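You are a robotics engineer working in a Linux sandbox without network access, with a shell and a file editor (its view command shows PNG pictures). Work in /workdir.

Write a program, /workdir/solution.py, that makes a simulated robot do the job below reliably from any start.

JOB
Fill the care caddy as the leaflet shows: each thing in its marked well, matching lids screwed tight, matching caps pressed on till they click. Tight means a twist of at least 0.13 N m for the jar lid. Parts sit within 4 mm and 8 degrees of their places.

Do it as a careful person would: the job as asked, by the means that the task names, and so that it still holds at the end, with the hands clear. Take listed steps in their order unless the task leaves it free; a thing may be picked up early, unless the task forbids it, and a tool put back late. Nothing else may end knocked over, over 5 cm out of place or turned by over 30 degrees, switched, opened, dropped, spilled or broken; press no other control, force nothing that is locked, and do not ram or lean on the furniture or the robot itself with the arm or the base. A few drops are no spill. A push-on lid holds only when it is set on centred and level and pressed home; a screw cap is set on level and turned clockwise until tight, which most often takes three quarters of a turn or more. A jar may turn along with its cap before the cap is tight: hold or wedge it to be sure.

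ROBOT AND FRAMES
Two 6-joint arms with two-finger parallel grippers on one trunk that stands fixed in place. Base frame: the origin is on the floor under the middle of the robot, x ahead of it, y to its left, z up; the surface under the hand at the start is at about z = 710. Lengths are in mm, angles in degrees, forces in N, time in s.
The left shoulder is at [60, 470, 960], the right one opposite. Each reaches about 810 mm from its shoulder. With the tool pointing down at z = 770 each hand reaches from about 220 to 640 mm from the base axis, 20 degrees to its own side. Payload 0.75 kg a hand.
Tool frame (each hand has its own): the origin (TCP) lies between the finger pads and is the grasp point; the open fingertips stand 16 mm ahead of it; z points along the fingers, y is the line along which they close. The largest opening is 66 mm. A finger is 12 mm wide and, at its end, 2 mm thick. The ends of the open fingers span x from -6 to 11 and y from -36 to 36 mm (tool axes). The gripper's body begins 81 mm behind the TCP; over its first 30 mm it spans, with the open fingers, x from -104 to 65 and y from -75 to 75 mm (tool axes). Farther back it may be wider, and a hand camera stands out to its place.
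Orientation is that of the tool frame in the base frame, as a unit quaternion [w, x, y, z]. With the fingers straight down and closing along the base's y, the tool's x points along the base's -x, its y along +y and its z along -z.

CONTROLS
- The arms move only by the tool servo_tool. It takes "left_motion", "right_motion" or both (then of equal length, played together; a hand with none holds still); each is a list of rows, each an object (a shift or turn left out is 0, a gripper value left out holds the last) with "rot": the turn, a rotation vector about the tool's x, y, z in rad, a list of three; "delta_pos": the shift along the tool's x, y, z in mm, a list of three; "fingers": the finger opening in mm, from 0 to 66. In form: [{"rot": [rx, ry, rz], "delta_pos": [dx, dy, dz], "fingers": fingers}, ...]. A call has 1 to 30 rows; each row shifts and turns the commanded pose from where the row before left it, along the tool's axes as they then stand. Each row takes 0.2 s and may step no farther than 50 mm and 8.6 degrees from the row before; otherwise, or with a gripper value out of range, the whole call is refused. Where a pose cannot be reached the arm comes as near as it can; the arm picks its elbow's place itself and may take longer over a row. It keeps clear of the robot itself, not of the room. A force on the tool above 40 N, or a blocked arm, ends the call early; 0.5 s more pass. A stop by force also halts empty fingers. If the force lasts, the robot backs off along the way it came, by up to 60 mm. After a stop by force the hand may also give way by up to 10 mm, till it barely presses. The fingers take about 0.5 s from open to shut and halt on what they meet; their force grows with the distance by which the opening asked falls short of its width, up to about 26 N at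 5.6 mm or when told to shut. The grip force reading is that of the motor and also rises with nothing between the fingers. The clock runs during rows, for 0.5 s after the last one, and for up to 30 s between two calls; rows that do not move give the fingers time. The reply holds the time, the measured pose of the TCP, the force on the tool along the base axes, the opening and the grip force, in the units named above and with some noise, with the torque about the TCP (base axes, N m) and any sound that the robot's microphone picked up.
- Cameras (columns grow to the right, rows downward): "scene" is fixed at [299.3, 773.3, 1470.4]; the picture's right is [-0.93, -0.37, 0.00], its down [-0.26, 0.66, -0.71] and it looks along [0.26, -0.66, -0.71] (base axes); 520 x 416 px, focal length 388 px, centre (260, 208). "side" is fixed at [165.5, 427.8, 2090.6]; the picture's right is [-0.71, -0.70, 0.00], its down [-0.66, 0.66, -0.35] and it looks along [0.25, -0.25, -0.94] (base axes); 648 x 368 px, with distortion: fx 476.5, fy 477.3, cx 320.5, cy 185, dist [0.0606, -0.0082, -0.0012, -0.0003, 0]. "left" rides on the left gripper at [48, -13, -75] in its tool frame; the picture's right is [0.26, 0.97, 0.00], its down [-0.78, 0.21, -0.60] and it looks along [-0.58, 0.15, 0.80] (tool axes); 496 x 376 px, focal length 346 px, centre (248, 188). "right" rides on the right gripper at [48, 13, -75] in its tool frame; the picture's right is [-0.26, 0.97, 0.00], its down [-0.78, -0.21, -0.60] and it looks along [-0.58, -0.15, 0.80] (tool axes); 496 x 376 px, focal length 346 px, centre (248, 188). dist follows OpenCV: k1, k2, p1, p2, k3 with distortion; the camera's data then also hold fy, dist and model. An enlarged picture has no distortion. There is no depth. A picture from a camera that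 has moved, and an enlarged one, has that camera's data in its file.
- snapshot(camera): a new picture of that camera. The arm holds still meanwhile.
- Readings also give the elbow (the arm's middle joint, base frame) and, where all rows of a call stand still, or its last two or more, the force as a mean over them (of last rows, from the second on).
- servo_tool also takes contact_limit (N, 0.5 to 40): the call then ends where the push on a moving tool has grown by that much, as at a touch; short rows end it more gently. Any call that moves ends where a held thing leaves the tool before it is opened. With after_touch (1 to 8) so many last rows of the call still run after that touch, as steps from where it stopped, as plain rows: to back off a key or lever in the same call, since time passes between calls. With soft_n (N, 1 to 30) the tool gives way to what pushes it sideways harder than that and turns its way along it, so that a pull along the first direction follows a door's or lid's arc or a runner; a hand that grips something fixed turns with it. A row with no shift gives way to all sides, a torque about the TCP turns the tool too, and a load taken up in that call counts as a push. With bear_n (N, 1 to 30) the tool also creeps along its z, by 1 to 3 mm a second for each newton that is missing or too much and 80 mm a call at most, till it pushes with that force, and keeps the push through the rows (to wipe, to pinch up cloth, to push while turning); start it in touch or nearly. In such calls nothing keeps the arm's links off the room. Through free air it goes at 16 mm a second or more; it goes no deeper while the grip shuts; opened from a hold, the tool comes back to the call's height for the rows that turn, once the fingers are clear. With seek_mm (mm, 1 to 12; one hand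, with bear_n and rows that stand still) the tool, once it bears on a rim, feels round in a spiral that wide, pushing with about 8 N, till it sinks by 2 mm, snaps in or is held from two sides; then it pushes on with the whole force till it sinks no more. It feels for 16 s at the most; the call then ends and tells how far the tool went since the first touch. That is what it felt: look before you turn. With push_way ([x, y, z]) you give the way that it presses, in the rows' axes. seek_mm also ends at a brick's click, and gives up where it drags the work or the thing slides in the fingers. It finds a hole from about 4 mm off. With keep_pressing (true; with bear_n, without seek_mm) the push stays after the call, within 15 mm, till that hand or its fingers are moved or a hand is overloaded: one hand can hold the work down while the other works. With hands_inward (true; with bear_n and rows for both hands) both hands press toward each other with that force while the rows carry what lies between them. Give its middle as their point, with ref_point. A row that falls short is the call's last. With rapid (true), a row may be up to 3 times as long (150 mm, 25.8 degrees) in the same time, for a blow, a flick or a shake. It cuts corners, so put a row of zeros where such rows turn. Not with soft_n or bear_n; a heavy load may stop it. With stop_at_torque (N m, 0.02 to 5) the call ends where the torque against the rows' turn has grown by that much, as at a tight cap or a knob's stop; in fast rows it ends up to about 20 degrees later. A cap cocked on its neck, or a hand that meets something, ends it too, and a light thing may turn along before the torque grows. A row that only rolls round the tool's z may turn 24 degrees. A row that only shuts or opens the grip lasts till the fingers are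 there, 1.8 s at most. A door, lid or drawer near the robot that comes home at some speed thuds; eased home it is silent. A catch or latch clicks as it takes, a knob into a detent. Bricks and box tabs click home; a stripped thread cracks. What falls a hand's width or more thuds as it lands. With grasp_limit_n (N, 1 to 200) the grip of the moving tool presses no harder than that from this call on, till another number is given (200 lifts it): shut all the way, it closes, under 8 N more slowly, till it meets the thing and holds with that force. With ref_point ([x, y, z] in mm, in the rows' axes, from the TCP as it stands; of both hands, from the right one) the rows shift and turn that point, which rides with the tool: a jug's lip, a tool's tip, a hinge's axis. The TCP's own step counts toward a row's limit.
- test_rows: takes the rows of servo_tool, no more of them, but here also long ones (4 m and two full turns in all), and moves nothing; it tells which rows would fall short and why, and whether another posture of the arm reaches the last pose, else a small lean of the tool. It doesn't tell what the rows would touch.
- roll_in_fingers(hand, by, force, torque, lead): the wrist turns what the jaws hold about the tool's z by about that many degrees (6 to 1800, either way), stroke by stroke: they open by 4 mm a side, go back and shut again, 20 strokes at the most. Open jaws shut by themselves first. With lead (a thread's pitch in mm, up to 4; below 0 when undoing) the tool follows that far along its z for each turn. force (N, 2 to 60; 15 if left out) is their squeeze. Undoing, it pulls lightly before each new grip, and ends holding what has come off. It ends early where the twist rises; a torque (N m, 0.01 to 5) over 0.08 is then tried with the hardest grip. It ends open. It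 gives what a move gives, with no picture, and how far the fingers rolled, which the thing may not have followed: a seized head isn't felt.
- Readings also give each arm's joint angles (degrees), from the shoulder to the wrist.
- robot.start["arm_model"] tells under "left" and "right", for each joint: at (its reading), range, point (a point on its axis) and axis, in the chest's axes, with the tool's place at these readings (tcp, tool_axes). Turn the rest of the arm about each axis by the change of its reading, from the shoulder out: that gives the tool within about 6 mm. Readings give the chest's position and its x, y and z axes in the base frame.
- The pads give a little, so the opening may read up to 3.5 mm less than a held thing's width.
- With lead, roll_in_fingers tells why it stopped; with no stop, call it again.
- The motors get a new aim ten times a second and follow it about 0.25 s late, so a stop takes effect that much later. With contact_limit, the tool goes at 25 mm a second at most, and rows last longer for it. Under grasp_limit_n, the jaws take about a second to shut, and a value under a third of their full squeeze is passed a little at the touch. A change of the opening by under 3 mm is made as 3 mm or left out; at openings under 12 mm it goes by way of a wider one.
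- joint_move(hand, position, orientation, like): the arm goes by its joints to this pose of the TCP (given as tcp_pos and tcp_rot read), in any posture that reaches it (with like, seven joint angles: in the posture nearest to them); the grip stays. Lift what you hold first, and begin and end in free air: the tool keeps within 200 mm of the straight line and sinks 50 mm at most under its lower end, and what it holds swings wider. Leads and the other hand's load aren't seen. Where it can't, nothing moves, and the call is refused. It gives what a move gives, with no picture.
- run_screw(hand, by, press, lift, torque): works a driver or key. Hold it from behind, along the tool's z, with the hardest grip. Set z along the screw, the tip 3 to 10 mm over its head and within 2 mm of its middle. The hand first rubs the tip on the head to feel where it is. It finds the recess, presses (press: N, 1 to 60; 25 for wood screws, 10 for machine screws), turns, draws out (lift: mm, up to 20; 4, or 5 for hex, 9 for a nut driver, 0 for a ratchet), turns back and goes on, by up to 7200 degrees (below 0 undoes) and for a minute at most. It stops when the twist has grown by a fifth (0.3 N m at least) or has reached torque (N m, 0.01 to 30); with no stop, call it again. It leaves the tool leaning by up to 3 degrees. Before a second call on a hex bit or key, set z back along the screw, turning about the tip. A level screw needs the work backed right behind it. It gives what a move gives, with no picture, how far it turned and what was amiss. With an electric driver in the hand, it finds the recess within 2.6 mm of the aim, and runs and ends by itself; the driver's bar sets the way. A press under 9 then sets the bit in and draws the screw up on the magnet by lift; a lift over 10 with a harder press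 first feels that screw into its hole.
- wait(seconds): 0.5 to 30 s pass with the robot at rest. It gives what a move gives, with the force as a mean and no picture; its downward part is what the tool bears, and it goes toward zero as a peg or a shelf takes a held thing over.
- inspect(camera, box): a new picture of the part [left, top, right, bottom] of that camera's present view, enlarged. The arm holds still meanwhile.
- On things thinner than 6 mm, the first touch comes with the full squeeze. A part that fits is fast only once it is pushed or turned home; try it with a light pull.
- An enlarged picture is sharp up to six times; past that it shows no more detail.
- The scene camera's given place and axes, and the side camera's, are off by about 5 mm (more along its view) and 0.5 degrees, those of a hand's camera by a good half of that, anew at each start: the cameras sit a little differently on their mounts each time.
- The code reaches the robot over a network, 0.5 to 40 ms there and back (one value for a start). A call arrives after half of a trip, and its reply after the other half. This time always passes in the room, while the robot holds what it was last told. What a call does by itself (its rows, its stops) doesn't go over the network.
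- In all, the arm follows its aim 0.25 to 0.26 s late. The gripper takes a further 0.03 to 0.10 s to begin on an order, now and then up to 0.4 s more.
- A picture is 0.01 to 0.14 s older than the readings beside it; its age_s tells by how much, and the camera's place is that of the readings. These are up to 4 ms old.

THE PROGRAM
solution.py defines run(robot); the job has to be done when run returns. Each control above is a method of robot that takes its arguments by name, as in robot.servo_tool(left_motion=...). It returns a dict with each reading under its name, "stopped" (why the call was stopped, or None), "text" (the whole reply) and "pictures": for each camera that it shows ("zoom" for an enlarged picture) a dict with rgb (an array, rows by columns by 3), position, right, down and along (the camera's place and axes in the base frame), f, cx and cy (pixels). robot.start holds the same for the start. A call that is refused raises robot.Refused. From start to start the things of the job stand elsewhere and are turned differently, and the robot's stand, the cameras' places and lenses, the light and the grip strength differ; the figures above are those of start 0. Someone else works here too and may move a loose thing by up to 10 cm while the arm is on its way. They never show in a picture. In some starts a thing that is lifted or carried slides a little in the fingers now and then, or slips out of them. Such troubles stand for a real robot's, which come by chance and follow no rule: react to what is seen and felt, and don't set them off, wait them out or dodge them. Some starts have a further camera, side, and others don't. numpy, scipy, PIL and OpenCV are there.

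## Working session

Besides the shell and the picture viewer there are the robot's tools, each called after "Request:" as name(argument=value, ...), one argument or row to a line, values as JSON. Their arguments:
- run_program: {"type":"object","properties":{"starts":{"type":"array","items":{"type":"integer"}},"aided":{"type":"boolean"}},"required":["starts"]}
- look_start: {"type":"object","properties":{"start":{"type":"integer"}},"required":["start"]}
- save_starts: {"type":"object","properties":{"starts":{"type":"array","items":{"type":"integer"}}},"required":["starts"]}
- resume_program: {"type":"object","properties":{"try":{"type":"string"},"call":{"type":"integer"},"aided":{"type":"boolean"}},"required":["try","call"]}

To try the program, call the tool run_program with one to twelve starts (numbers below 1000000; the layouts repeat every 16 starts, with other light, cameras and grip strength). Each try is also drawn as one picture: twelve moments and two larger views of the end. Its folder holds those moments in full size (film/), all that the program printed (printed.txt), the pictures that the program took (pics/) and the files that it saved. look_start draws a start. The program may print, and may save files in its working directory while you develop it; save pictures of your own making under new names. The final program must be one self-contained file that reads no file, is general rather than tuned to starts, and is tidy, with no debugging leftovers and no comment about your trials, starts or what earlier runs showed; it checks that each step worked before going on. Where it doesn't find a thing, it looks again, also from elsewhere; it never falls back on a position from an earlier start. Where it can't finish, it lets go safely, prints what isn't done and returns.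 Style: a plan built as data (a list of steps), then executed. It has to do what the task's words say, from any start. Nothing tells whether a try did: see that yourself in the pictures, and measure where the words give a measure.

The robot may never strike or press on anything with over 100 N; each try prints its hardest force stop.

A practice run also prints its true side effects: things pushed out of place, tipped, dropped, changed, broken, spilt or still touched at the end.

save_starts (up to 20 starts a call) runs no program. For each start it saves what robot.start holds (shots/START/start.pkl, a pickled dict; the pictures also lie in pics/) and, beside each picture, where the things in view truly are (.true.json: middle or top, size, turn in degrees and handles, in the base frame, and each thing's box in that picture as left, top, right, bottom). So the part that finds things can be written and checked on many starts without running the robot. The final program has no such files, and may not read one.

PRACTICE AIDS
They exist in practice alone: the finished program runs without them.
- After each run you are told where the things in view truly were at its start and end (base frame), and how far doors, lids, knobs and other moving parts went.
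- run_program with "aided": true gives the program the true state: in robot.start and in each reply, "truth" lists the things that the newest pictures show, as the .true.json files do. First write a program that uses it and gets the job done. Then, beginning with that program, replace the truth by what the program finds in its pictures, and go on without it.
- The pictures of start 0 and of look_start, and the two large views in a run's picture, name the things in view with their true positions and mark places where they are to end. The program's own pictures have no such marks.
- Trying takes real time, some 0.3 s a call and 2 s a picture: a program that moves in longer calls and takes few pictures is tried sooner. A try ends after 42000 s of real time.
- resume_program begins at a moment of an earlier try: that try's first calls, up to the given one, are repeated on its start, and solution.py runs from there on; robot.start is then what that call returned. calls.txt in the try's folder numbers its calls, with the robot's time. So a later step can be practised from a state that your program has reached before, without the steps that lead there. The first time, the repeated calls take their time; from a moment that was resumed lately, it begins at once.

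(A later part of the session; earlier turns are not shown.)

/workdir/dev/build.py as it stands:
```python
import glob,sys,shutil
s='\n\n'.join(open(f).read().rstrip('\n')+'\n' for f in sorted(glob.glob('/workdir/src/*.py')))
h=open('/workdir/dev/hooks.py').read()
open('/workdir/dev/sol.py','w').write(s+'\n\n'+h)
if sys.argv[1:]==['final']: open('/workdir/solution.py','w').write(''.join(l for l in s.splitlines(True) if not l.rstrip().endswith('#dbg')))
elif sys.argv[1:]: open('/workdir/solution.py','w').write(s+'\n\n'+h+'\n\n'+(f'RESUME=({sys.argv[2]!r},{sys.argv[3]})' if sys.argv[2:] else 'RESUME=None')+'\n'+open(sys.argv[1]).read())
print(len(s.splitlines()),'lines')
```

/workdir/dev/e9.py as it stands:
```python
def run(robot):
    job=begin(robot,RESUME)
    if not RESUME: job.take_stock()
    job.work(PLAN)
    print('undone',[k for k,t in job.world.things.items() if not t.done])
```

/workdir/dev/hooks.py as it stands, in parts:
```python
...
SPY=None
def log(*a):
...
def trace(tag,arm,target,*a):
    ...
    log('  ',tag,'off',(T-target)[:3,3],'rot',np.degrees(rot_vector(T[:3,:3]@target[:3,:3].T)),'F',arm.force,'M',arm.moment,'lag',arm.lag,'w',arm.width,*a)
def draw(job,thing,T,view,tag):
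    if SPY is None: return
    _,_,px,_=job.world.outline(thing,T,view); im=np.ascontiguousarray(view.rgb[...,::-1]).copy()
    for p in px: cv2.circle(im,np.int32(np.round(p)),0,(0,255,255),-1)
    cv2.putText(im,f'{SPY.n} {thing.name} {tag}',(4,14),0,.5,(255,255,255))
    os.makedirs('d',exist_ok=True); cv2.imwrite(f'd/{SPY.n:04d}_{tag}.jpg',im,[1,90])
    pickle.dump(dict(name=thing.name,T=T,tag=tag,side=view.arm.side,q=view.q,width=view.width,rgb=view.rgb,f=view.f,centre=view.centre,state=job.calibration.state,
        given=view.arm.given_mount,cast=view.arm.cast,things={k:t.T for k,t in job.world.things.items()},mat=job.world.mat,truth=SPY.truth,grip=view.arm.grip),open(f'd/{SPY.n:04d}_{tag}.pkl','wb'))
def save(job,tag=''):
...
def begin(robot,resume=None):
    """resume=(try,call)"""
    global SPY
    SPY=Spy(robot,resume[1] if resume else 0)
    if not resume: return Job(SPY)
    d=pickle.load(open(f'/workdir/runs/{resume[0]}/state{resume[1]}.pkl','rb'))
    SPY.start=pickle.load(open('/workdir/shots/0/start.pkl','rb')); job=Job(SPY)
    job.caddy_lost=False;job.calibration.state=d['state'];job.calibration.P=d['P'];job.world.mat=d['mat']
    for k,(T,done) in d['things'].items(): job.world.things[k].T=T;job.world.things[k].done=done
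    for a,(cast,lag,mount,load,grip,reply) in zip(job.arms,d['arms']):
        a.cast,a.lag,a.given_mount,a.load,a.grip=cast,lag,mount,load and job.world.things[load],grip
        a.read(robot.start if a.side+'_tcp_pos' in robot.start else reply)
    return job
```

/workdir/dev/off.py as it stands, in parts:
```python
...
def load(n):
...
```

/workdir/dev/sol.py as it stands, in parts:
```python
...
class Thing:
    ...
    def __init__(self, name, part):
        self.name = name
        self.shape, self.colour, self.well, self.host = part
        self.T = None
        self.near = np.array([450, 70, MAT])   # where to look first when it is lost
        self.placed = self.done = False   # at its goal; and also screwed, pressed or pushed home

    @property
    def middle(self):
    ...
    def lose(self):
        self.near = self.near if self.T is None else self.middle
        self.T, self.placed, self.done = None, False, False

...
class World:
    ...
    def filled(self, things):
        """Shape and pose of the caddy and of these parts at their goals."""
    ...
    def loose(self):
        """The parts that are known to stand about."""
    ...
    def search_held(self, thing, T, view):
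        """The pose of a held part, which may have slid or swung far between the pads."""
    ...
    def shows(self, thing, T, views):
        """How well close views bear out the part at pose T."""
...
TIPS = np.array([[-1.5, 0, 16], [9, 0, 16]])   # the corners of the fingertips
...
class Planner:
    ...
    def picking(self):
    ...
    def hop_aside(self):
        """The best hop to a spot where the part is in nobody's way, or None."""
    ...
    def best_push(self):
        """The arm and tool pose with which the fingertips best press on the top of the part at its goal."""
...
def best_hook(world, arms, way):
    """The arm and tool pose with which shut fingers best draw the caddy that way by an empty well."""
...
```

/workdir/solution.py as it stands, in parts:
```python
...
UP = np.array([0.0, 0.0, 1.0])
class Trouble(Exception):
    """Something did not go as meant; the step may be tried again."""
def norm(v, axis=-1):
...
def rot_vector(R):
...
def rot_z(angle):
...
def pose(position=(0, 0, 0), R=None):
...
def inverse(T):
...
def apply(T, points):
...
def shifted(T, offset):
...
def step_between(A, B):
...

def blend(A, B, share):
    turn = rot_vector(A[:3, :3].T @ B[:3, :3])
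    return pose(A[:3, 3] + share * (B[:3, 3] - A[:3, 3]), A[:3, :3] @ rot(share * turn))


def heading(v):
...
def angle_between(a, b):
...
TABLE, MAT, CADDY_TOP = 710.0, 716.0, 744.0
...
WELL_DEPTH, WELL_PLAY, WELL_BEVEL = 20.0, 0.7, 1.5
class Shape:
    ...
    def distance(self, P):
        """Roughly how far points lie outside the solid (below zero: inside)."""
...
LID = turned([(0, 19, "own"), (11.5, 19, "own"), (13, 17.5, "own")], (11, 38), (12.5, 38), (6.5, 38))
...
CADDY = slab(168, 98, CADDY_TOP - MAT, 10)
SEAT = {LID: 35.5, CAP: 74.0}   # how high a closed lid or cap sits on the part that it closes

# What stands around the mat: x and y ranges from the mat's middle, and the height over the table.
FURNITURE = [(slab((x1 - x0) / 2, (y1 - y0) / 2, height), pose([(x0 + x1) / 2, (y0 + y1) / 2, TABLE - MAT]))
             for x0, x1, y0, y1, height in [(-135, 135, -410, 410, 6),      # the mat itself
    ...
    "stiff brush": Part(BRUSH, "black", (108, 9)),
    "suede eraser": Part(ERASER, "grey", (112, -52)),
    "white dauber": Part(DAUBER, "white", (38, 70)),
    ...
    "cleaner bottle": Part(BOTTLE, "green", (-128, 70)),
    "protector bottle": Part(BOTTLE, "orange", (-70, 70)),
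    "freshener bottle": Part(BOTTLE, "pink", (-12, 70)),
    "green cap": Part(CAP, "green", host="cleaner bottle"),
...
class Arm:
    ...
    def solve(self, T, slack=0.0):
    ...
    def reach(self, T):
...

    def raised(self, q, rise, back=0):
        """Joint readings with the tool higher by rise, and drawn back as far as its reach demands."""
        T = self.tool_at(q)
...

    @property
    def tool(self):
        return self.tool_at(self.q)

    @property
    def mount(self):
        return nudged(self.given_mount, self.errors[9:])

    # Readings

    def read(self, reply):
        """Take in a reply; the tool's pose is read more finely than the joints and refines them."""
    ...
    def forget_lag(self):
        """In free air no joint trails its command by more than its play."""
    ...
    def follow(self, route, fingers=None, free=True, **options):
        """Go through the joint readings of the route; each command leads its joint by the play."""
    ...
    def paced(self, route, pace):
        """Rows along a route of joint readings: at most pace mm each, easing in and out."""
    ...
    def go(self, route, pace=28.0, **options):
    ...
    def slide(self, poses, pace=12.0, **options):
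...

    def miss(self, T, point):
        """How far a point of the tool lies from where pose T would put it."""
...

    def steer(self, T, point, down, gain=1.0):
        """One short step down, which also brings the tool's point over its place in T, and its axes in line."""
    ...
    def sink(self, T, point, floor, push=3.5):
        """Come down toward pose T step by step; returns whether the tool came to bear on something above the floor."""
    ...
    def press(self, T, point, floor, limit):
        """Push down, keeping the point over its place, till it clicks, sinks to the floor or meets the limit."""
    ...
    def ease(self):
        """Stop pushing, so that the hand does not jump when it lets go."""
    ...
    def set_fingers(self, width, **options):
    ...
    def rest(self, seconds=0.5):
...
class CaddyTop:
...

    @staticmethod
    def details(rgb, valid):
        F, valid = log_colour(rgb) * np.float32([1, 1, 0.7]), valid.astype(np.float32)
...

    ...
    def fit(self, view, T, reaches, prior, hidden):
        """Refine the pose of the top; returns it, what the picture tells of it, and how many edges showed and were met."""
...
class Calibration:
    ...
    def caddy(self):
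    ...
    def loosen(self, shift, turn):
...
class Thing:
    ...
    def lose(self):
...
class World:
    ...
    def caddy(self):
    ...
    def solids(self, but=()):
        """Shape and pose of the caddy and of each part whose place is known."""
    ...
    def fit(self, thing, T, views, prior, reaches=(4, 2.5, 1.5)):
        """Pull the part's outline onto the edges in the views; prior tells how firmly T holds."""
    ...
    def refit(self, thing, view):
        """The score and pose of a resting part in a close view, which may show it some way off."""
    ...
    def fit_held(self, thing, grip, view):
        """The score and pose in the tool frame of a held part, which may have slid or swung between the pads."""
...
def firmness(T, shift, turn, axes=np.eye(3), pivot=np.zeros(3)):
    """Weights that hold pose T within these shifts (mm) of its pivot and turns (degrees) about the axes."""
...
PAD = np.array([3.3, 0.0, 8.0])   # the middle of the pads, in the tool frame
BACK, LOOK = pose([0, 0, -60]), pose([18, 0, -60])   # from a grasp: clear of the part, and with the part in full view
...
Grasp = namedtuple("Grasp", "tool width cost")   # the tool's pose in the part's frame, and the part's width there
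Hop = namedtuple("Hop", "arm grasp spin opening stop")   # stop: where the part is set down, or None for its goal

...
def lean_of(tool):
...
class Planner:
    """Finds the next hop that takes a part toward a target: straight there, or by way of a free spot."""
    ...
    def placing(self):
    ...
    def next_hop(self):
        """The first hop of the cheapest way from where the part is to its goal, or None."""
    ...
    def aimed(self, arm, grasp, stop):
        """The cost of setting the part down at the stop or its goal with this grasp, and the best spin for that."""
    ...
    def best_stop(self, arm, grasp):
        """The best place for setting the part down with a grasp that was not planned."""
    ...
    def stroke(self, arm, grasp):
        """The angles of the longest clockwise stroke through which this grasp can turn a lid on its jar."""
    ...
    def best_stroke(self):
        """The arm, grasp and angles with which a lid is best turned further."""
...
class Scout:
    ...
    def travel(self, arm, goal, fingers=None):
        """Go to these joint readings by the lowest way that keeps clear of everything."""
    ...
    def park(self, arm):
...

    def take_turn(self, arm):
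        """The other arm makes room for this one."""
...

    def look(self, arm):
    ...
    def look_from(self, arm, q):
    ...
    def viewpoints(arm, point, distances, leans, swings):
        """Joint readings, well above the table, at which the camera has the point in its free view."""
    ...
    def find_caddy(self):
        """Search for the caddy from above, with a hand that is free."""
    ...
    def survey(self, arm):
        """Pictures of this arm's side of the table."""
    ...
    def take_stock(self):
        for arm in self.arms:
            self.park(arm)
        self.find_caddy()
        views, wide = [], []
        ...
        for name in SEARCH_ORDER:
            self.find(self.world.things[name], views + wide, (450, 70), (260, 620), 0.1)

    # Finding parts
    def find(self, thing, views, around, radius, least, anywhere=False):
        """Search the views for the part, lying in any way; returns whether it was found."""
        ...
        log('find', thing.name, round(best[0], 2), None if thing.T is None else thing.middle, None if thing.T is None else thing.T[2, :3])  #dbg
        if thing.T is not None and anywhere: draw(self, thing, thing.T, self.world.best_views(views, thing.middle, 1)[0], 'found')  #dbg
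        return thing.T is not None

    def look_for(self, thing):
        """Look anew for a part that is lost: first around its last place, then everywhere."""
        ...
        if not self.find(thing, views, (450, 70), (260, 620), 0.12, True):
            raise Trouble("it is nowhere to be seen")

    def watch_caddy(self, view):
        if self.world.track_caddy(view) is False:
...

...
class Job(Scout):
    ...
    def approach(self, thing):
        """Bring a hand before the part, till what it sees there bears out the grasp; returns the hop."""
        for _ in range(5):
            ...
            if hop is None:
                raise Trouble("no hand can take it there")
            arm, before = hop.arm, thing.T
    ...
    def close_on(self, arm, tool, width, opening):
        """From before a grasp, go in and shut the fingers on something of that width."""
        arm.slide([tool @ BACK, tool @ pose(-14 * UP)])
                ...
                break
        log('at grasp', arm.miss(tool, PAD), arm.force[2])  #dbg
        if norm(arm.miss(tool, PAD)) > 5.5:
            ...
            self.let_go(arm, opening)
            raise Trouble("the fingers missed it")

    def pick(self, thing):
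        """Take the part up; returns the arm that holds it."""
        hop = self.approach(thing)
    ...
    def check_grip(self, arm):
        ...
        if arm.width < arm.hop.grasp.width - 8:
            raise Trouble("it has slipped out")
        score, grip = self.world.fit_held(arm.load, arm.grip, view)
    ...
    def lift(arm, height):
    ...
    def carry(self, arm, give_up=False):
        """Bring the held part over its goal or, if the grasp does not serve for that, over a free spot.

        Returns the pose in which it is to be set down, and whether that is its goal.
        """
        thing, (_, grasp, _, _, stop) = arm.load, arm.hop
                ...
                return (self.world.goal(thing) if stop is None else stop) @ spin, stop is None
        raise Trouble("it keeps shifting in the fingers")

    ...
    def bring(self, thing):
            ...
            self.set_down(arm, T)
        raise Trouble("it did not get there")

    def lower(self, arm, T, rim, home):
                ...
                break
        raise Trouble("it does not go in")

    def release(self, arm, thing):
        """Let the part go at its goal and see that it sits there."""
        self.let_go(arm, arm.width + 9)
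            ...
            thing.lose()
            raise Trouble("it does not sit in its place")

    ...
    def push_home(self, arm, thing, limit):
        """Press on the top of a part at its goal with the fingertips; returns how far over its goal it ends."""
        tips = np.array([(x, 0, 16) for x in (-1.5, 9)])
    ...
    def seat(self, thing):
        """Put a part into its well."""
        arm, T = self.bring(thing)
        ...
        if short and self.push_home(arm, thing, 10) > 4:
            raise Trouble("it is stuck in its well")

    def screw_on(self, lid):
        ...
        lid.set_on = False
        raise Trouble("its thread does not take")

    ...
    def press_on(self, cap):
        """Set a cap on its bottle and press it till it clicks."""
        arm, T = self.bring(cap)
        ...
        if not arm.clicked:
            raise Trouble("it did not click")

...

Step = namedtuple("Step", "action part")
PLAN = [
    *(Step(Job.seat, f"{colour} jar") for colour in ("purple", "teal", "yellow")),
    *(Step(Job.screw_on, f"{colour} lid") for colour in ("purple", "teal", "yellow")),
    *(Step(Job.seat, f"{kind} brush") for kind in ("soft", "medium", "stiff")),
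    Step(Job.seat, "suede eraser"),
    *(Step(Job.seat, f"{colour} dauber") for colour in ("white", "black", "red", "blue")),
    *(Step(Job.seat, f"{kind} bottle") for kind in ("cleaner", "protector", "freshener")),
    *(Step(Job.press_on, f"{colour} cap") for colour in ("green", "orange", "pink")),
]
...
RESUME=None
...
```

```bash
cd /workdir && ls -la src && grep -n "def " src/5_world.py src/6_plan.py | cut -c1-120 && grep -n "set_on\|fit_held\|refit" src/*.py | cut -c1-140
```

```text
total 112
drwxr-xr-x 2 agent agent  4096 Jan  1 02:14 .
drwxr-xr-x 9 agent agent  4096 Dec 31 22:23 ..
-rw-r--r-- 1 agent agent  2837 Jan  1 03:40 1_geometry.py
-rw-r--r-- 1 agent agent 11080 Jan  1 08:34 2_shapes.py
-rw-r--r-- 1 agent agent 12973 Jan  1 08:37 3_arm.py
-rw-r--r-- 1 agent agent 16361 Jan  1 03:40 4_views.py
-rw-r--r-- 1 agent agent 16999 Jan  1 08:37 5_world.py
-rw-r--r-- 1 agent agent 12255 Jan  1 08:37 6_plan.py
-rw-r--r-- 1 agent agent  7921 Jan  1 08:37 7_looking.py
-rw-r--r-- 1 agent agent 15011 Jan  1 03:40 8_job.py
src/5_world.py:9:    def __init__(self, name, part):
src/5_world.py:17:    def middle(self):
src/5_world.py:21:    def tilt_doubt(self):
src/5_world.py:26:    def lose(self):
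src/5_world.py:30:    def paint(self, name):
src/5_world.py:37:    def __init__(self, calibration):
src/5_world.py:43:    def caddy(self):
src/5_world.py:46:    def solids(self, but=()):
src/5_world.py:51:    def furniture(self):
src/5_world.py:54:    def filled(self, things):
src/5_world.py:58:    def loose(self):
src/5_world.py:62:    def goal(self, thing):
src/5_world.py:67:    def track_caddy(self, view):
src/5_world.py:83:    def level(self, points):
src/5_world.py:89:    def hidden(self, view, points, but=(), margin=1.0):
src/5_world.py:103:    def find_mat(self, views):
src/5_world.py:119:    def outline(self, thing, T, view):
src/5_world.py:130:    def scores(self, thing, T, views, shifts=np.zeros((1, 3))):
src/5_world.py:157:    def fit(self, thing, T, views, prior, reaches=(4, 2.5, 1.5)):
src/5_world.py:180:    def resting(self, shape, R, place):
src/5_world.py:200:    def settle(self, thing, R, place, views):
src/5_world.py:211:    def seeds(self, thing, paint, views, height, around, radius, on_caddy):
src/5_world.py:232:    def in_reach(self, places):
src/5_world.py:236:    def search(self, thing, views, around, radius, way, on_caddy=False):
src/5_world.py:255:    def refit(self, thing, view):
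src/5_world.py:263:    def fit_held(self, thing, T, view, shift, swing):
src/5_world.py:268:    def search_held(self, thing, T, view):
src/5_world.py:283:    def score(self, thing, T, views):
src/5_world.py:287:    def shows(self, thing, T, views):
src/5_world.py:294:    def best_views(views, point, count):
src/5_world.py:301:def likely(edge, colour):
src/5_world.py:306:def firmness(T, shift, turn, axes=np.eye(3), pivot=np.zeros(3)):
src/6_plan.py:9:    def __init__(self, solids):
src/6_plan.py:22:    def clearance(self, poses, points, above=2.0):
src/6_plan.py:29:    def free_spots(self, radius):
src/6_plan.py:50:def grasps_of(shape):
src/6_plan.py:56:def lean_of(tool):
src/6_plan.py:65:    def __init__(self, world, arms, thing, solids=None):
src/6_plan.py:70:    def costs(self, arm, T, grasps, gaps):
src/6_plan.py:97:    def table(self, T, gaps):
src/6_plan.py:101:    def stops(self, ways):
src/6_plan.py:108:    def picking(self):
src/6_plan.py:112:    def placing(self):
src/6_plan.py:116:    def detours(self):
src/6_plan.py:127:    def cheapest(self, targets, costs):
src/6_plan.py:138:    def next_hop(self):
src/6_plan.py:145:    def hop_aside(self):
src/6_plan.py:153:    def aimed(self, arm, grasp, stop):
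src/6_plan.py:158:    def best_stop(self, arm, grasp):
src/6_plan.py:166:    def stroke(self, arm, grasp):
src/6_plan.py:179:    def best_stroke(self):
src/6_plan.py:181:        def worth(arm, grasp, angles):
src/6_plan.py:191:    def best_push(self):
src/6_plan.py:202:def best_hook(world, arms, way):
src/5_world.py:255:    def refit(self, thing, view):
src/5_world.py:263:    def fit_held(self, thing, T, view, shift, swing):
src/5_world.py:278:        fits = [self.fit_held(thing, T, view, 2, 2), *(self.fit_held(thing, S, view, 3, 4) for _, S in guesses[:3])]
src/8_job.py:35:        score, T = self.world.refit(thing, view)
src/8_job.py:81:        score, grip = self.world.fit_held(arm.load, arm.grip, view)
src/8_job.py:221:        if not lid.set_on:
src/8_job.py:227:            lid.set_on = True
src/8_job.py:245:        lid.set_on = False
```

```bash
cd /workdir && cat > dev/ed.py <<'E'
def sub(p,a,b,n=1):
    s=open(p).read();assert s.count(a)>=1,(p,a);open(p,'w').write(s.replace(a,b) if n==0 else s.replace(a,b,n))
def between(p,a,b,new):
    s=open(p).read();i=s.index(a);j=s.index(b,i) if b else len(s);open(p,'w').write(s[:i]+new+s[j:])
G,S,A,V,W,P,L,J=[f'/workdir/src/{n}.py' for n in '1_geometry 2_shapes 3_arm 4_views 5_world 6_plan 7_looking 8_job'.split()]
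E
cat > src/8_job.py <<'E'
# ---------------------------------------------------------------- handling the parts

AIMS = [(0, 0, 0), (0, 0, 0), (2, 0, 0), (-2, 0, 0), (0, 2, 0), (0, -2, 0)]   # offsets tried at a well, in turn


class Handler(Scout):
    """Takes parts up, carries them and puts them down."""

    def approach(self, thing, aside):
        """Bring a hand before the part, till what it sees there bears out the grasp; returns the hop."""
        for _ in range(6):
            if self.caddy_lost:
                self.find_caddy()
            planner = Planner(self.world, self.arms, thing)
            hop = planner.hop_aside() if aside else planner.next_hop()
            if hop is None and aside:
                break
            if hop is None:
                self.set_aside(self.hindrance(thing))
                continue
            arm, tool = hop.arm, thing.T @ hop.spin @ hop.grasp.tool
            log('hop', thing.name, arm.side, 'lean', lean_of(tool), 'open', hop.opening, None if hop.stop is None else hop.stop[:3, 3], planner.total)  #dbg
            self.take_turn(arm)
            self.travel(arm, arm.reach(tool @ LOOK), hop.opening)
            self.confirm(thing, self.look(arm))
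            if alike(tool, thing.T @ hop.spin @ hop.grasp.tool, 5, 6):
                return hop
        raise Trouble(f"no hand can take the {thing.name}")

    def hindrance(self, thing):
        """The neighbour that keeps the hands from the part or its goal, and can itself be moved."""
        world, places = self.world, np.array([thing.middle, self.world.goal(thing)[:3, 3]])
        gaps = {other: norm((places - other.middle)[:, :2]).min() for other in world.loose() if other is not thing}
        near = [other for other in sorted(gaps, key=gaps.get)[:4]
                if gaps[other] < 150 and Planner(world, self.arms, other).hop_aside()]
        if not near:
            raise Trouble("no hand can take it there")
        return next((other for other in near
                     if Planner(world, self.arms, thing, world.solids([thing, other])).next_hop()), near[0])

    def close_on(self, arm, tool, width, opening):
        """From before a grasp, go in and shut the fingers on something of that width."""
        arm.slide([tool @ BACK, tool @ pose(-14 * UP)])
        for k, back in enumerate((9, 5, 2, 0, 0, 0, 0)):
            if arm.force[2] > 12 or (k > 3 and norm(arm.miss(tool, PAD)) < 2.2):
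                break
            aim = tool @ pose(-back * UP)
            arm.steer(aim, PAD, arm.miss(aim, PAD)[2])
            log('      in', arm.miss(aim, PAD), arm.force[2])  #dbg
        log('at grasp', arm.miss(tool, PAD), arm.force[2])  #dbg
        if norm(arm.miss(tool, PAD)) > 5.5:
            self.let_go(arm, opening)
            raise Trouble("the fingers did not get round it")
        arm.set_fingers(0)
        arm.rest()
        log('closed', arm.width, width, arm.squeeze, arm.miss(tool, PAD))  #dbg
        if not -4.5 < arm.width - width < 0.5:
            self.let_go(arm, opening)
            raise Trouble("the fingers missed it")

    def pick(self, thing, aside=False):
        """Take the part up; returns the arm that holds it."""
        hop = self.approach(thing, aside)
        arm, T = hop.arm, thing.T @ hop.spin
        self.close_on(arm, T @ hop.grasp.tool, hop.grasp.width, hop.opening)
        view, grip = self.look(arm), inverse(arm.tool) @ T
        grip[1, 3] = inverse(hop.grasp.tool)[1, 3]   # the fingers centre it
        thing.T = self.world.fit_held(thing, view.tool @ grip, view, 2, thing.tilt_doubt)
        arm.load, arm.grip, arm.hop = thing, inverse(view.tool) @ thing.T, hop
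        log('grip', self.world.shows(thing, thing.T, [view]), 'foot', (arm.grip - grip)[:3, 3], 'turn', np.degrees(rot_vector(arm.grip[:3, :3] @ grip[:3, :3].T)), 'w', arm.width)  #dbg
        draw(self, thing, thing.T, view, 'grip')  #dbg
        arm.lift(40)
        return arm

    def check_grip(self, arm):
        """Look at how the part sits in the hand, and at the caddy."""
        view, thing = self.look(arm), arm.load
        if arm.has_lost_load:
            raise Trouble("it has slipped out")
        thing.T = self.world.search_held(thing, thing.T, view)
        grip = inverse(view.tool) @ thing.T  #dbg
        log('grip', self.world.shows(thing, thing.T, [view]), 'foot', (grip - arm.grip)[:3, 3], 'turn', np.degrees(rot_vector(grip[:3, :3] @ arm.grip[:3, :3].T)), 'w', arm.width)  #dbg
        draw(self, thing, thing.T, view, 'grip')  #dbg
        arm.grip = inverse(view.tool) @ thing.T
        self.watch_caddy(view)

    @staticmethod
    def let_go(arm, opening):
        arm.ease()
        if arm.load:
            arm.load.T, arm.load = arm.tool @ arm.grip, None
        arm.set_fingers(opening)
        arm.forget_lag()
        arm.slide([arm.tool @ BACK, arm.tool @ LOOK])

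    def carry(self, arm, give_up=False):
        """Bring the held part over its goal or, if the grasp does not serve for that, over a free spot.

        Returns the pose in which it is to be set down, and whether that is its goal.
        """
        thing, (_, grasp, _, _, stop) = arm.load, arm.hop
        for _ in range(4):
            if self.caddy_lost:
                self.find_caddy()
            planner = Planner(self.world, self.arms, thing)
            if not alike(grasp.tool, inverse(arm.grip), 3.5, 4):
                grasp = grasp._replace(tool=inverse(arm.grip))
            if give_up or np.isinf(planner.aimed(arm, grasp, stop)[0]):
                stop = planner.best_stop(arm, grasp)
            spin = planner.aimed(arm, grasp, stop)[1]
            if thing.shape is LID and stop is None:
                spin = next((pose(R=rot_z(-angle)) for angle in planner.stroke(arm, grasp)), spin)
            aim, grip = (self.world.goal(thing) if stop is None else stop) @ spin, arm.grip
            self.take_turn(arm)
            self.travel(arm, arm.reach(shifted(aim @ grasp.tool, 45 * UP)))
            self.calibration.loosen(0.4, 0.1)
            self.check_grip(arm)
            if not self.caddy_lost and alike(grip, arm.grip, 4, 4):
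                return (self.world.goal(thing) if stop is None else stop) @ spin, stop is None
        raise Trouble("it keeps shifting in the fingers")

    def set_down(self, arm, T):
        thing, tool = arm.load, T @ inverse(arm.grip)
        arm.slide([shifted(tool, 14 * UP)])
        arm.sink(tool, apply(arm.grip, thing.shape.middle), -10, 2.5)
        trace('set down', arm, T)  #dbg
        self.let_go(arm, arm.hop.grasp.width + 14)
        thing.T = shifted(T, (thing.middle - apply(T, thing.shape.middle)) * [1, 1, 0])
        self.confirm(thing, self.look(arm))

    def set_aside(self, thing):
        arm = self.pick(thing, aside=True)
        self.set_down(arm, self.carry(arm)[0])

    def put(self, thing, rim, home):
        """Take the part to its goal, by way of free spots where need be; returns the arm and the tool's due pose."""
        for _ in range(7):
            arm = self.pick(thing)
            T, arrived = self.carry(arm)
            if arrived:
                tool = self.lower(arm, inverse(self.world.goal(thing)) @ T, rim, home)
                arm.load, thing.placed, thing.T = None, True, self.world.goal(thing)
                return arm, tool
            self.set_down(arm, T)
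        raise Trouble("it did not get there")

    def lower(self, arm, spin, rim, home):
        """Lower the held part past a rim at that height over its goal, till it rests no higher than home."""
        for offset in AIMS:
            T = self.world.goal(arm.load) @ spin  #dbg
            tool, foot = shifted(self.world.goal(arm.load) @ spin, offset) @ inverse(arm.grip), arm.grip[:3, 3]
            arm.slide([shifted(tool, (rim + 14) * UP)])
            for push in (3.5, 3.0):
                if arm.sink(tool, foot, -8, push) and arm.miss(tool, foot)[2] > home:
                    arm.steer(tool, foot, 0)
                if arm.miss(tool, foot)[2] <= home:
                    trace('lowered', arm, T)  #dbg
                    return tool
            trace('stuck', arm, T)  #dbg
            arm.ease()
            arm.slide([shifted(tool, (rim + 22) * UP)])
            self.calibration.loosen(1.5, 0.4)
            self.check_grip(arm)
            if self.caddy_lost or angle_between(arm.load.T[:3, 2], UP) > 6:
                break
        raise Trouble("it does not go in")

    def release(self, arm, thing):
        """Let the part go at its goal and see that it sits there."""
        self.let_go(arm, arm.width + 9)
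        self.calibration.loosen(1.5, 0.4)
        view = self.look(arm)
        self.watch_caddy(view)
        if self.world.shows_in_place(thing, [view]) < 0.32:
            thing.lose()
            raise Trouble("it does not sit in its place")

    def push_home(self, thing, limit):
        """Press on the top of a part at its goal with the fingertips; returns how far over its goal it ends."""
        arm, tool, tip = Planner(self.world, self.arms, thing).best_push()
        self.take_turn(arm)
        self.travel(arm, arm.reach(shifted(tool, 30 * UP)), 8)
        arm.slide([shifted(tool, 16 * UP)])
        arm.sink(tool, tip, -8)
        arm.press(tool, tip, -7, limit)
        height = arm.miss(tool, tip)[2]
        log('pushed', thing.name, height, arm.force, arm.clicked)  #dbg
        arm.ease()
        arm.lift(40)
        return height

    def recover(self):
        """After trouble: note what has been dropped, get the hands out of the clutter and empty them."""
        for arm in self.arms:
            arm.rest()
            if arm.load:
                arm.load.T = arm.tool @ arm.grip
            if arm.has_lost_load:
                arm.load.lose()
                arm.load = None
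            if arm.tool[2, 3] < 850:
                arm.ease()
                if not arm.load and arm.squeeze > 5:
                    arm.set_fingers(arm.width + 10)
                arm.lift(50)
        for arm in self.arms:
            if arm.load:
                self.check_grip(arm)
                self.set_down(arm, self.carry(arm, give_up=True)[0])


# ---------------------------------------------------------------- the job

STIFF = 0.2               # growth of the twist at which a quick stroke ends, in N m
FIRM, TIGHT = 0.38, 0.5   # twists as read, of which up to 0.3 N m is the arm's own friction
DRAW = np.array([-44.0, 0, 0])   # the way of the fingers when they draw the caddy; it follows by less


class Job(Handler):
    """The kinds of step, and the working through of a plan."""

    troubled = drawn = False

    def seat(self, thing):
        """Put a part into its well."""
        short = True
        if not thing.placed:
            arm, tool = self.put(thing, WELL_DEPTH, WELL_DEPTH / 2)
            short = arm.miss(tool, arm.grip[:3, 3])[2] > 3
            self.release(arm, thing)
        if short and self.push_home(thing, 10) > 4:
            thing.placed = False
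            raise Trouble("it is stuck in its well")

    def screw_on(self, lid):
        """Set a lid on its jar and turn it, stroke by stroke, till it has proved tight in two grips."""
        if not lid.placed:
            arm, _ = self.put(lid, THREAD_RISE + 3.5, THREAD_RISE + 2.5)
            angles = Planner(self.world, self.arms, lid).stroke(arm, arm.hop.grasp)
            self.turn(arm, (arm.tool @ arm.grip)[:3, 3], max(5 * len(angles) - 5, 30), 3)
            self.release(arm, lid)
        turned, was_tight = 0, False
        while turned < 1000:
            if self.caddy_lost:
                self.find_caddy()
            arm, grasp, angles = Planner(self.world, self.arms, lid).best_stroke()
            log('stroke', arm.side, lean_of(grasp.tool), np.ptp(angles))  #dbg
            grasp = pose(2.5 * UP, rot_z(-angles[0])) @ grasp.tool
            self.take_turn(arm)
            self.travel(arm, arm.reach(lid.T @ grasp @ LOOK), 50)
            self.watch_caddy(self.look(arm))
            if self.caddy_lost:
                raise Trouble("the caddy has moved")
            self.close_on(arm, lid.T @ grasp, 38, 50)
            angle, tight = self.turn(arm, lid.T[:3, 3], np.ptp(angles), 0)
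            self.release(arm, lid)
            if tight and was_tight and angle < 40:
                return
            turned, was_tight = turned + max(angle, 20), tight
        lid.placed = False
        raise Trouble("its thread does not take")

    @staticmethod
    def turn(arm, axis, angle, drop):
        """Turn a gripped lid clockwise along its thread; returns how far it went and whether it is tight there."""
        start = arm.tool

        def went():
            return (20 - heading((arm.tool[:3, :3] @ start[:3, :3].T)[:, 0])) % 360 - 20

        def route(step, last):
            tools = (pose(axis - (drop + THREAD_PITCH * part / 360) * UP, rot_z(-part)) @ pose(-axis) @ start
                     for part in np.arange(went() + step, last, step))
            return list(takewhile(lambda q: q is not None, (arm.solve(tool, -2) for tool in tools)))

        for _ in range(8):
            ahead = route(5, angle + 2)
            if not ahead or arm.follow(arm.paced(ahead, 8), free=False, stop_at_torque=STIFF):
                break
            if "torque" not in arm.stopped:
                raise Trouble(f"the {arm.side} arm was stopped: {arm.stopped}")
            twists = []
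            log('   stiff at', went())  #dbg
            for q in route(1.5, angle + 8)[:12]:
                arm.follow([q], free=False)
                twists.append(arm.moment[2])
                if twists[-1] > TIGHT or (len(twists) == 12 and np.mean(twists[-4:]) > FIRM):
                    log('turned', went(), 'of', angle, 'TIGHT', np.array(twists), 'F', arm.force, 'off', apply(arm.tool @ inverse(start), axis) - axis, arm.width)  #dbg
                    return went(), True
            log('   twists', np.array(twists))  #dbg
        log('turned', went(), 'of', angle, 'M', arm.moment, 'F', arm.force, 'off', apply(arm.tool @ inverse(start), axis) - axis, arm.width)  #dbg
        return went(), False

    def press_on(self, cap):
        """Set a cap on its bottle and press it till it clicks."""
        if not cap.placed:
            arm, tool = self.put(cap, 20, 4.5)
            arm.press(tool, arm.grip[:3, 3], -3, 16)
            self.release(arm, cap)
        for limit in (29, 34):
            if not self.clicked:
                self.push_home(cap, limit)
        if not self.clicked:
            cap.placed = False
            raise Trouble("it did not click")

    @property
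    def clicked(self):
        return any(arm.clicked for arm in self.arms)

    def make_room(self, plan):
        """Draw the caddy nearer if a well is hard to reach, and move out what the filled caddy would box in."""
        world = self.world
        things = [world.things[step.part] for step in plan]

        def later(thing):
            return Planner(world, self.arms, thing, world.filled(things[:things.index(thing)]))

        if not self.drawn and any(later(thing).placing.min() > 7 for thing in things):
            self.draw_caddy()
        for thing in world.loose():
            if later(thing).picking[0].min() > 6:
                self.set_aside(thing)

    def draw_caddy(self):
        """Clear the caddy's way, hook the shut fingers into an empty well and draw it toward the robot."""
        for thing in self.world.loose() * 2:
            corners = apply(inverse(shifted(self.world.caddy, DRAW)) @ thing.T, thing.shape.corners)
            if CADDY.distance(corners * [1, 1, 0] + CADDY.middle).min() < 10:
                self.set_aside(thing)
        arm, tool = best_hook(self.world, self.arms, DRAW)
        self.take_turn(arm)
        self.travel(arm, arm.reach(shifted(tool, 45 * UP)), 0)
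        arm.slide([shifted(tool, 22 * UP)])
        if arm.sink(tool, TIPS.mean(0), 0, 5):
            raise Trouble("the fingers did not enter the well")
        self.drawn = self.caddy_lost = True
        arm.slide([shifted(tool, DRAW)], 4)
        log('drawn', arm.miss(tool, TIPS.mean(0)), arm.force, self.calibration.place)  #dbg
        arm.slide([shifted(tool, 0.9 * DRAW), shifted(tool, 0.9 * DRAW + 45 * UP)])
        self.find_caddy()

    def review(self):
        """Look the caddy over from above; a part that is plainly not in its place counts as lost."""
        views = self.views_of(self.calibration.caddy[:3, 3], self.arms, (-25, 25))
        covered = {thing.host for thing in self.world.things.values() if thing.placed}
        for thing in self.world.things.values():
            if thing.placed and thing.name not in covered and self.world.shows_in_place(thing, views) < 0.12:
                thing.lose()

    def attempt(self, what, action, *arguments):
        """Try an action, and after trouble try again; returns whether it worked."""
        for _ in range(6):
            try:
                if self.troubled:
                    self.recover()
                    self.troubled = False
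                self.look_for_lost()
                action(*arguments)
                return True
            except Trouble as trouble:
                print(f"{what}: {trouble}")
                log('TROUBLE', what, trouble)  #dbg
                self.troubled = True
        return False

    def carry_out(self, step):
        def act():
            if thing.T is None:
                raise Trouble("it is nowhere to be seen")
            step.action(self, thing)
            thing.done = True

        thing = self.world.things[step.part]
        if not thing.done and (not thing.host or self.world.things[thing.host].done):
            save(self, step.part)  #dbg
            thing.sought = False
            for arm in self.arms:
                arm.clicked = False
            self.attempt(step.part, act)

    def work(self, plan):
        self.attempt("making room", self.make_room, plan)
        for _ in range(2):
            if self.undone:
                for step in plan:
                    self.carry_out(step)
                self.attempt("looking it over", self.review)

    @property
    def undone(self):
        return [name for name, thing in self.world.things.items() if not thing.done]


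Step = namedtuple("Step", "action part")
PLAN = [
    *(Step(Job.seat, f"{colour} jar") for colour in ("purple", "teal", "yellow")),
    *(Step(Job.screw_on, f"{colour} lid") for colour in ("purple", "teal", "yellow")),
    *(Step(Job.seat, f"{kind} brush") for kind in ("soft", "medium", "stiff")),
    Step(Job.seat, "suede eraser"),
    *(Step(Job.seat, f"{colour} dauber") for colour in ("white", "black", "red", "blue")),
    *(Step(Job.seat, f"{kind} bottle") for kind in ("cleaner", "protector", "freshener")),
    *(Step(Job.press_on, f"{colour} cap") for colour in ("green", "orange", "pink")),
]


def run(robot):
    job = Job(robot)
    if job.attempt("taking stock", job.take_stock):
        job.work(PLAN)
    job.attempt("withdrawing", job.withdraw)
    print("Not done: " + ", ".join(job.undone) if job.undone else "The caddy is filled.")
E
python3 - <<'E'
import sys;sys.path.insert(0,'dev')
from ed import *
sub(G,'''def blend(''','''def alike(A, B, shift, turn):
    """Whether two poses differ by less than that shift and that turn."""
    step = step_between(A, B)
    return norm(step[:3]) < shift and math.degrees(norm(step[3:])) < turn


def blend(''')
sub(S,'''that it closes

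# What''','''that it closes
THREAD_PITCH, THREAD_RISE = 4.0, 6.3   # a loose lid stands that much higher

# What''')
sub(A,'''    # Readings
''','''    @property
    def has_lost_load(self):
        return self.load is not None and self.width < self.hop.grasp.width - 8

    # Readings
''')
sub(A,'''    def miss(self''','''    def lift(self, height):
        self.go([self.raised(self.q, rise) for rise in np.linspace(0, height, 5)[1:]], 12)

    def miss(self''')
sub(W,'''pushed home
''','''pushed home
        self.sought = True   # no search for it is due
''')
sub(W,'self.T, self.placed, self.done = None, False, False','self.T, self.placed, self.done, self.sought = None, False, False, False')
sub(W,'''    @staticmethod
    def best_views''','''    def shows_in_place(self, thing, views):
        """How well the views bear out the part at its goal; a lid may still stand higher."""
        rise = THREAD_RISE / 2 * (thing.shape is LID)
        goal = shifted(self.goal(thing), rise * UP)
        T = self.fit(thing, goal, views, firmness(goal, [2, 2, 1.5 + rise], [2, 2, 2]))
        log('in place', thing.name, self.shows(thing, T, views), self.last, (T - self.goal(thing))[:3, 3], angle_between(T[:3, 2], UP))  #dbg
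        draw(self, thing, T, views[0], 'place')  #dbg
        return self.shows(thing, T, views) * alike(T, goal, 4.5 + rise, 6)

    @staticmethod
    def best_views''')
sub(L,'''    def take_turn(''','''    def withdraw(self):
        for arm in sorted(self.arms, key=lambda arm: abs(arm.tool[1, 3])):
            self.park(arm)

    def take_turn(''')
sub(L,'''        for arm in self.arms:
            self.park(arm)
        self.find_caddy()''','''        self.withdraw()
        self.find_caddy()''')
sub(L,'''            self.find(self.world.things[name], views + wide, (450, 70), (260, 620), 0.1)
''','''            if not self.find(self.world.things[name], views + wide, (450, 70), (260, 620), 0.12):
                self.world.things[name].lose()
''')
sub(L,"draw(self, thing, thing.T, self.world.best","draw(self.world, thing, thing.T, self.world.best")
between(L,'    def look_for(','    def watch_caddy','''    def views_of(self, place, arms, swings):
        """Pictures of a place from above, from several sides."""
        views = []
        for arm, swing in product(arms, swings):
            q = next(self.viewpoints(arm, place, (380, 340, 300), range(-15, 45, 5), (swing, swing / 2, 0)), None)
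            if q is not None:
                views.append(self.look_from(arm, q))
                self.watch_caddy(views[-1])
        return views

    def look_for(self, thing):
        """Look anew for a part that is lost: around its last place, at its goal, and then everywhere."""
        place, goal = np.r_[thing.near[:2], MAT], self.world.goal(thing)[:3, 3]
        arm = min(self.arms, key=lambda arm: norm(place - arm.shoulder))
        views = self.views_of(place, [arm], (-25, 25))
        if views and norm((goal - place)[:2]) < 80 and self.world.shows_in_place(thing, views) > 0.32:
            thing.T, thing.placed = self.world.goal(thing), True
        elif not (views and self.find(thing, views, place, 140, 0.22, True)):
            views += [view for arm in self.arms for view in self.survey(arm)]
            self.find(thing, views, (450, 70), (260, 620), 0.12, True)
        thing.sought = True

    def look_for_lost(self):
        for thing in self.world.things.values():
            if thing.T is None and not thing.sought:
                self.look_for(thing)

    def confirm(self, thing, view):
        """Refit a resting part to a close view, or else count it as lost."""
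        self.watch_caddy(view)
        T = min(self.world.refit(thing, view) @ thing.shape.spins, key=lambda like: norm((like - thing.T)[:3, :3].ravel()))
        log('check', thing.name, self.world.shows(thing, T, [view]), self.world.last, (T - thing.T)[:3, 3], np.degrees(rot_vector(T[:3, :3] @ thing.T[:3, :3].T)))  #dbg
        draw(self.world, thing, T, view, 'check')  #dbg
        if self.world.shows(thing, T, [view]) < 0.2:
            thing.lose()
            raise Trouble(f"the {thing.name} is not where it was")
        thing.T = T

''')
sub(J,'draw(self, thing','draw(self.world, thing',0)
H='/workdir/dev/hooks.py'
sub(H,'def draw(job,thing','def draw(world,thing');sub(H,'job.world.outline','world.outline')
sub(H,'state=job.calibration.state,\n','state=world.calibration.state,\n');sub(H,'for k,t in job.world.things.items()},mat=job.world.mat,truth','for k,t in world.things.items()},mat=world.mat,truth')
sub(H,"f'd/{SPY.n:04d}_{tag}.jpg'","f'd/{SPY.n:04d}_{tag}.jpg'")
sub(H,'job.world.things[k].done=done','job.world.things[k].done=job.world.things[k].placed=done')
sub(H,'job.caddy_lost=False;','job.caddy_lost=False;job.drawn=True;')
open('dev/e9.py','w').write('''def run(robot):
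    job=begin(robot,RESUME)
    if RESUME or job.attempt("taking stock", job.take_stock):
        job.work(PLAN)
    job.attempt("withdrawing", job.withdraw)
    print("Not done: " + ", ".join(job.undone) if job.undone else "The caddy is filled.")
''')
E
python3 dev/build.py dev/e9.py && python3 -m pyflakes solution.py 2>&1 | head
```

```text
2046 lines
python3.13: No module named pyflakes
```

```bash
cd /workdir; ls; ls src dev; wc -l src/*
```

```text
dev
pics
runs
shots
solution.py
src
start0
v
dev:
CAL.pkl
D.pkl
__pycache__
build.py
cadba.py
cal0.py
e1.py
e2.py
e3.py
e4.py
e5.py
e6.py
e7.py
e8.py
e9.py
ed.py
ex.py
found0.pkl
found1.pkl
found10.pkl
found11.pkl
found12.pkl
found13.pkl
found14.pkl
found15.pkl
found2.pkl
found3.pkl
found4.pkl
found5.pkl
found6.pkl
found7.pkl
found8.pkl
found9.pkl
hooks.py
kin.py
mont.py
off.py
plot.py
rect.py
sol.py
st.py
t1.py
t10.py
t11.py
t12.py
t13.py
t14.py
t15.py
t16.py
t17.py
t18.py
t19.py
t2.py
t20.py
t21.py
t22.py
t23.py
t24.py
t25.py
t26.py
t27.py
t28.py
t29.py
t3.py
t4.py
t5.py
t6.py
t7.py
t8.py
t9.py
tt.py

src:
1_geometry.py
2_shapes.py
3_arm.py
4_views.py
5_world.py
6_plan.py
7_looking.py
8_job.py
   118 src/1_geometry.py
   184 src/2_shapes.py
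   271 src/3_arm.py
   321 src/4_views.py
   320 src/5_world.py
   215 src/6_plan.py
   191 src/7_looking.py
   412 src/8_job.py
  2032 total
```

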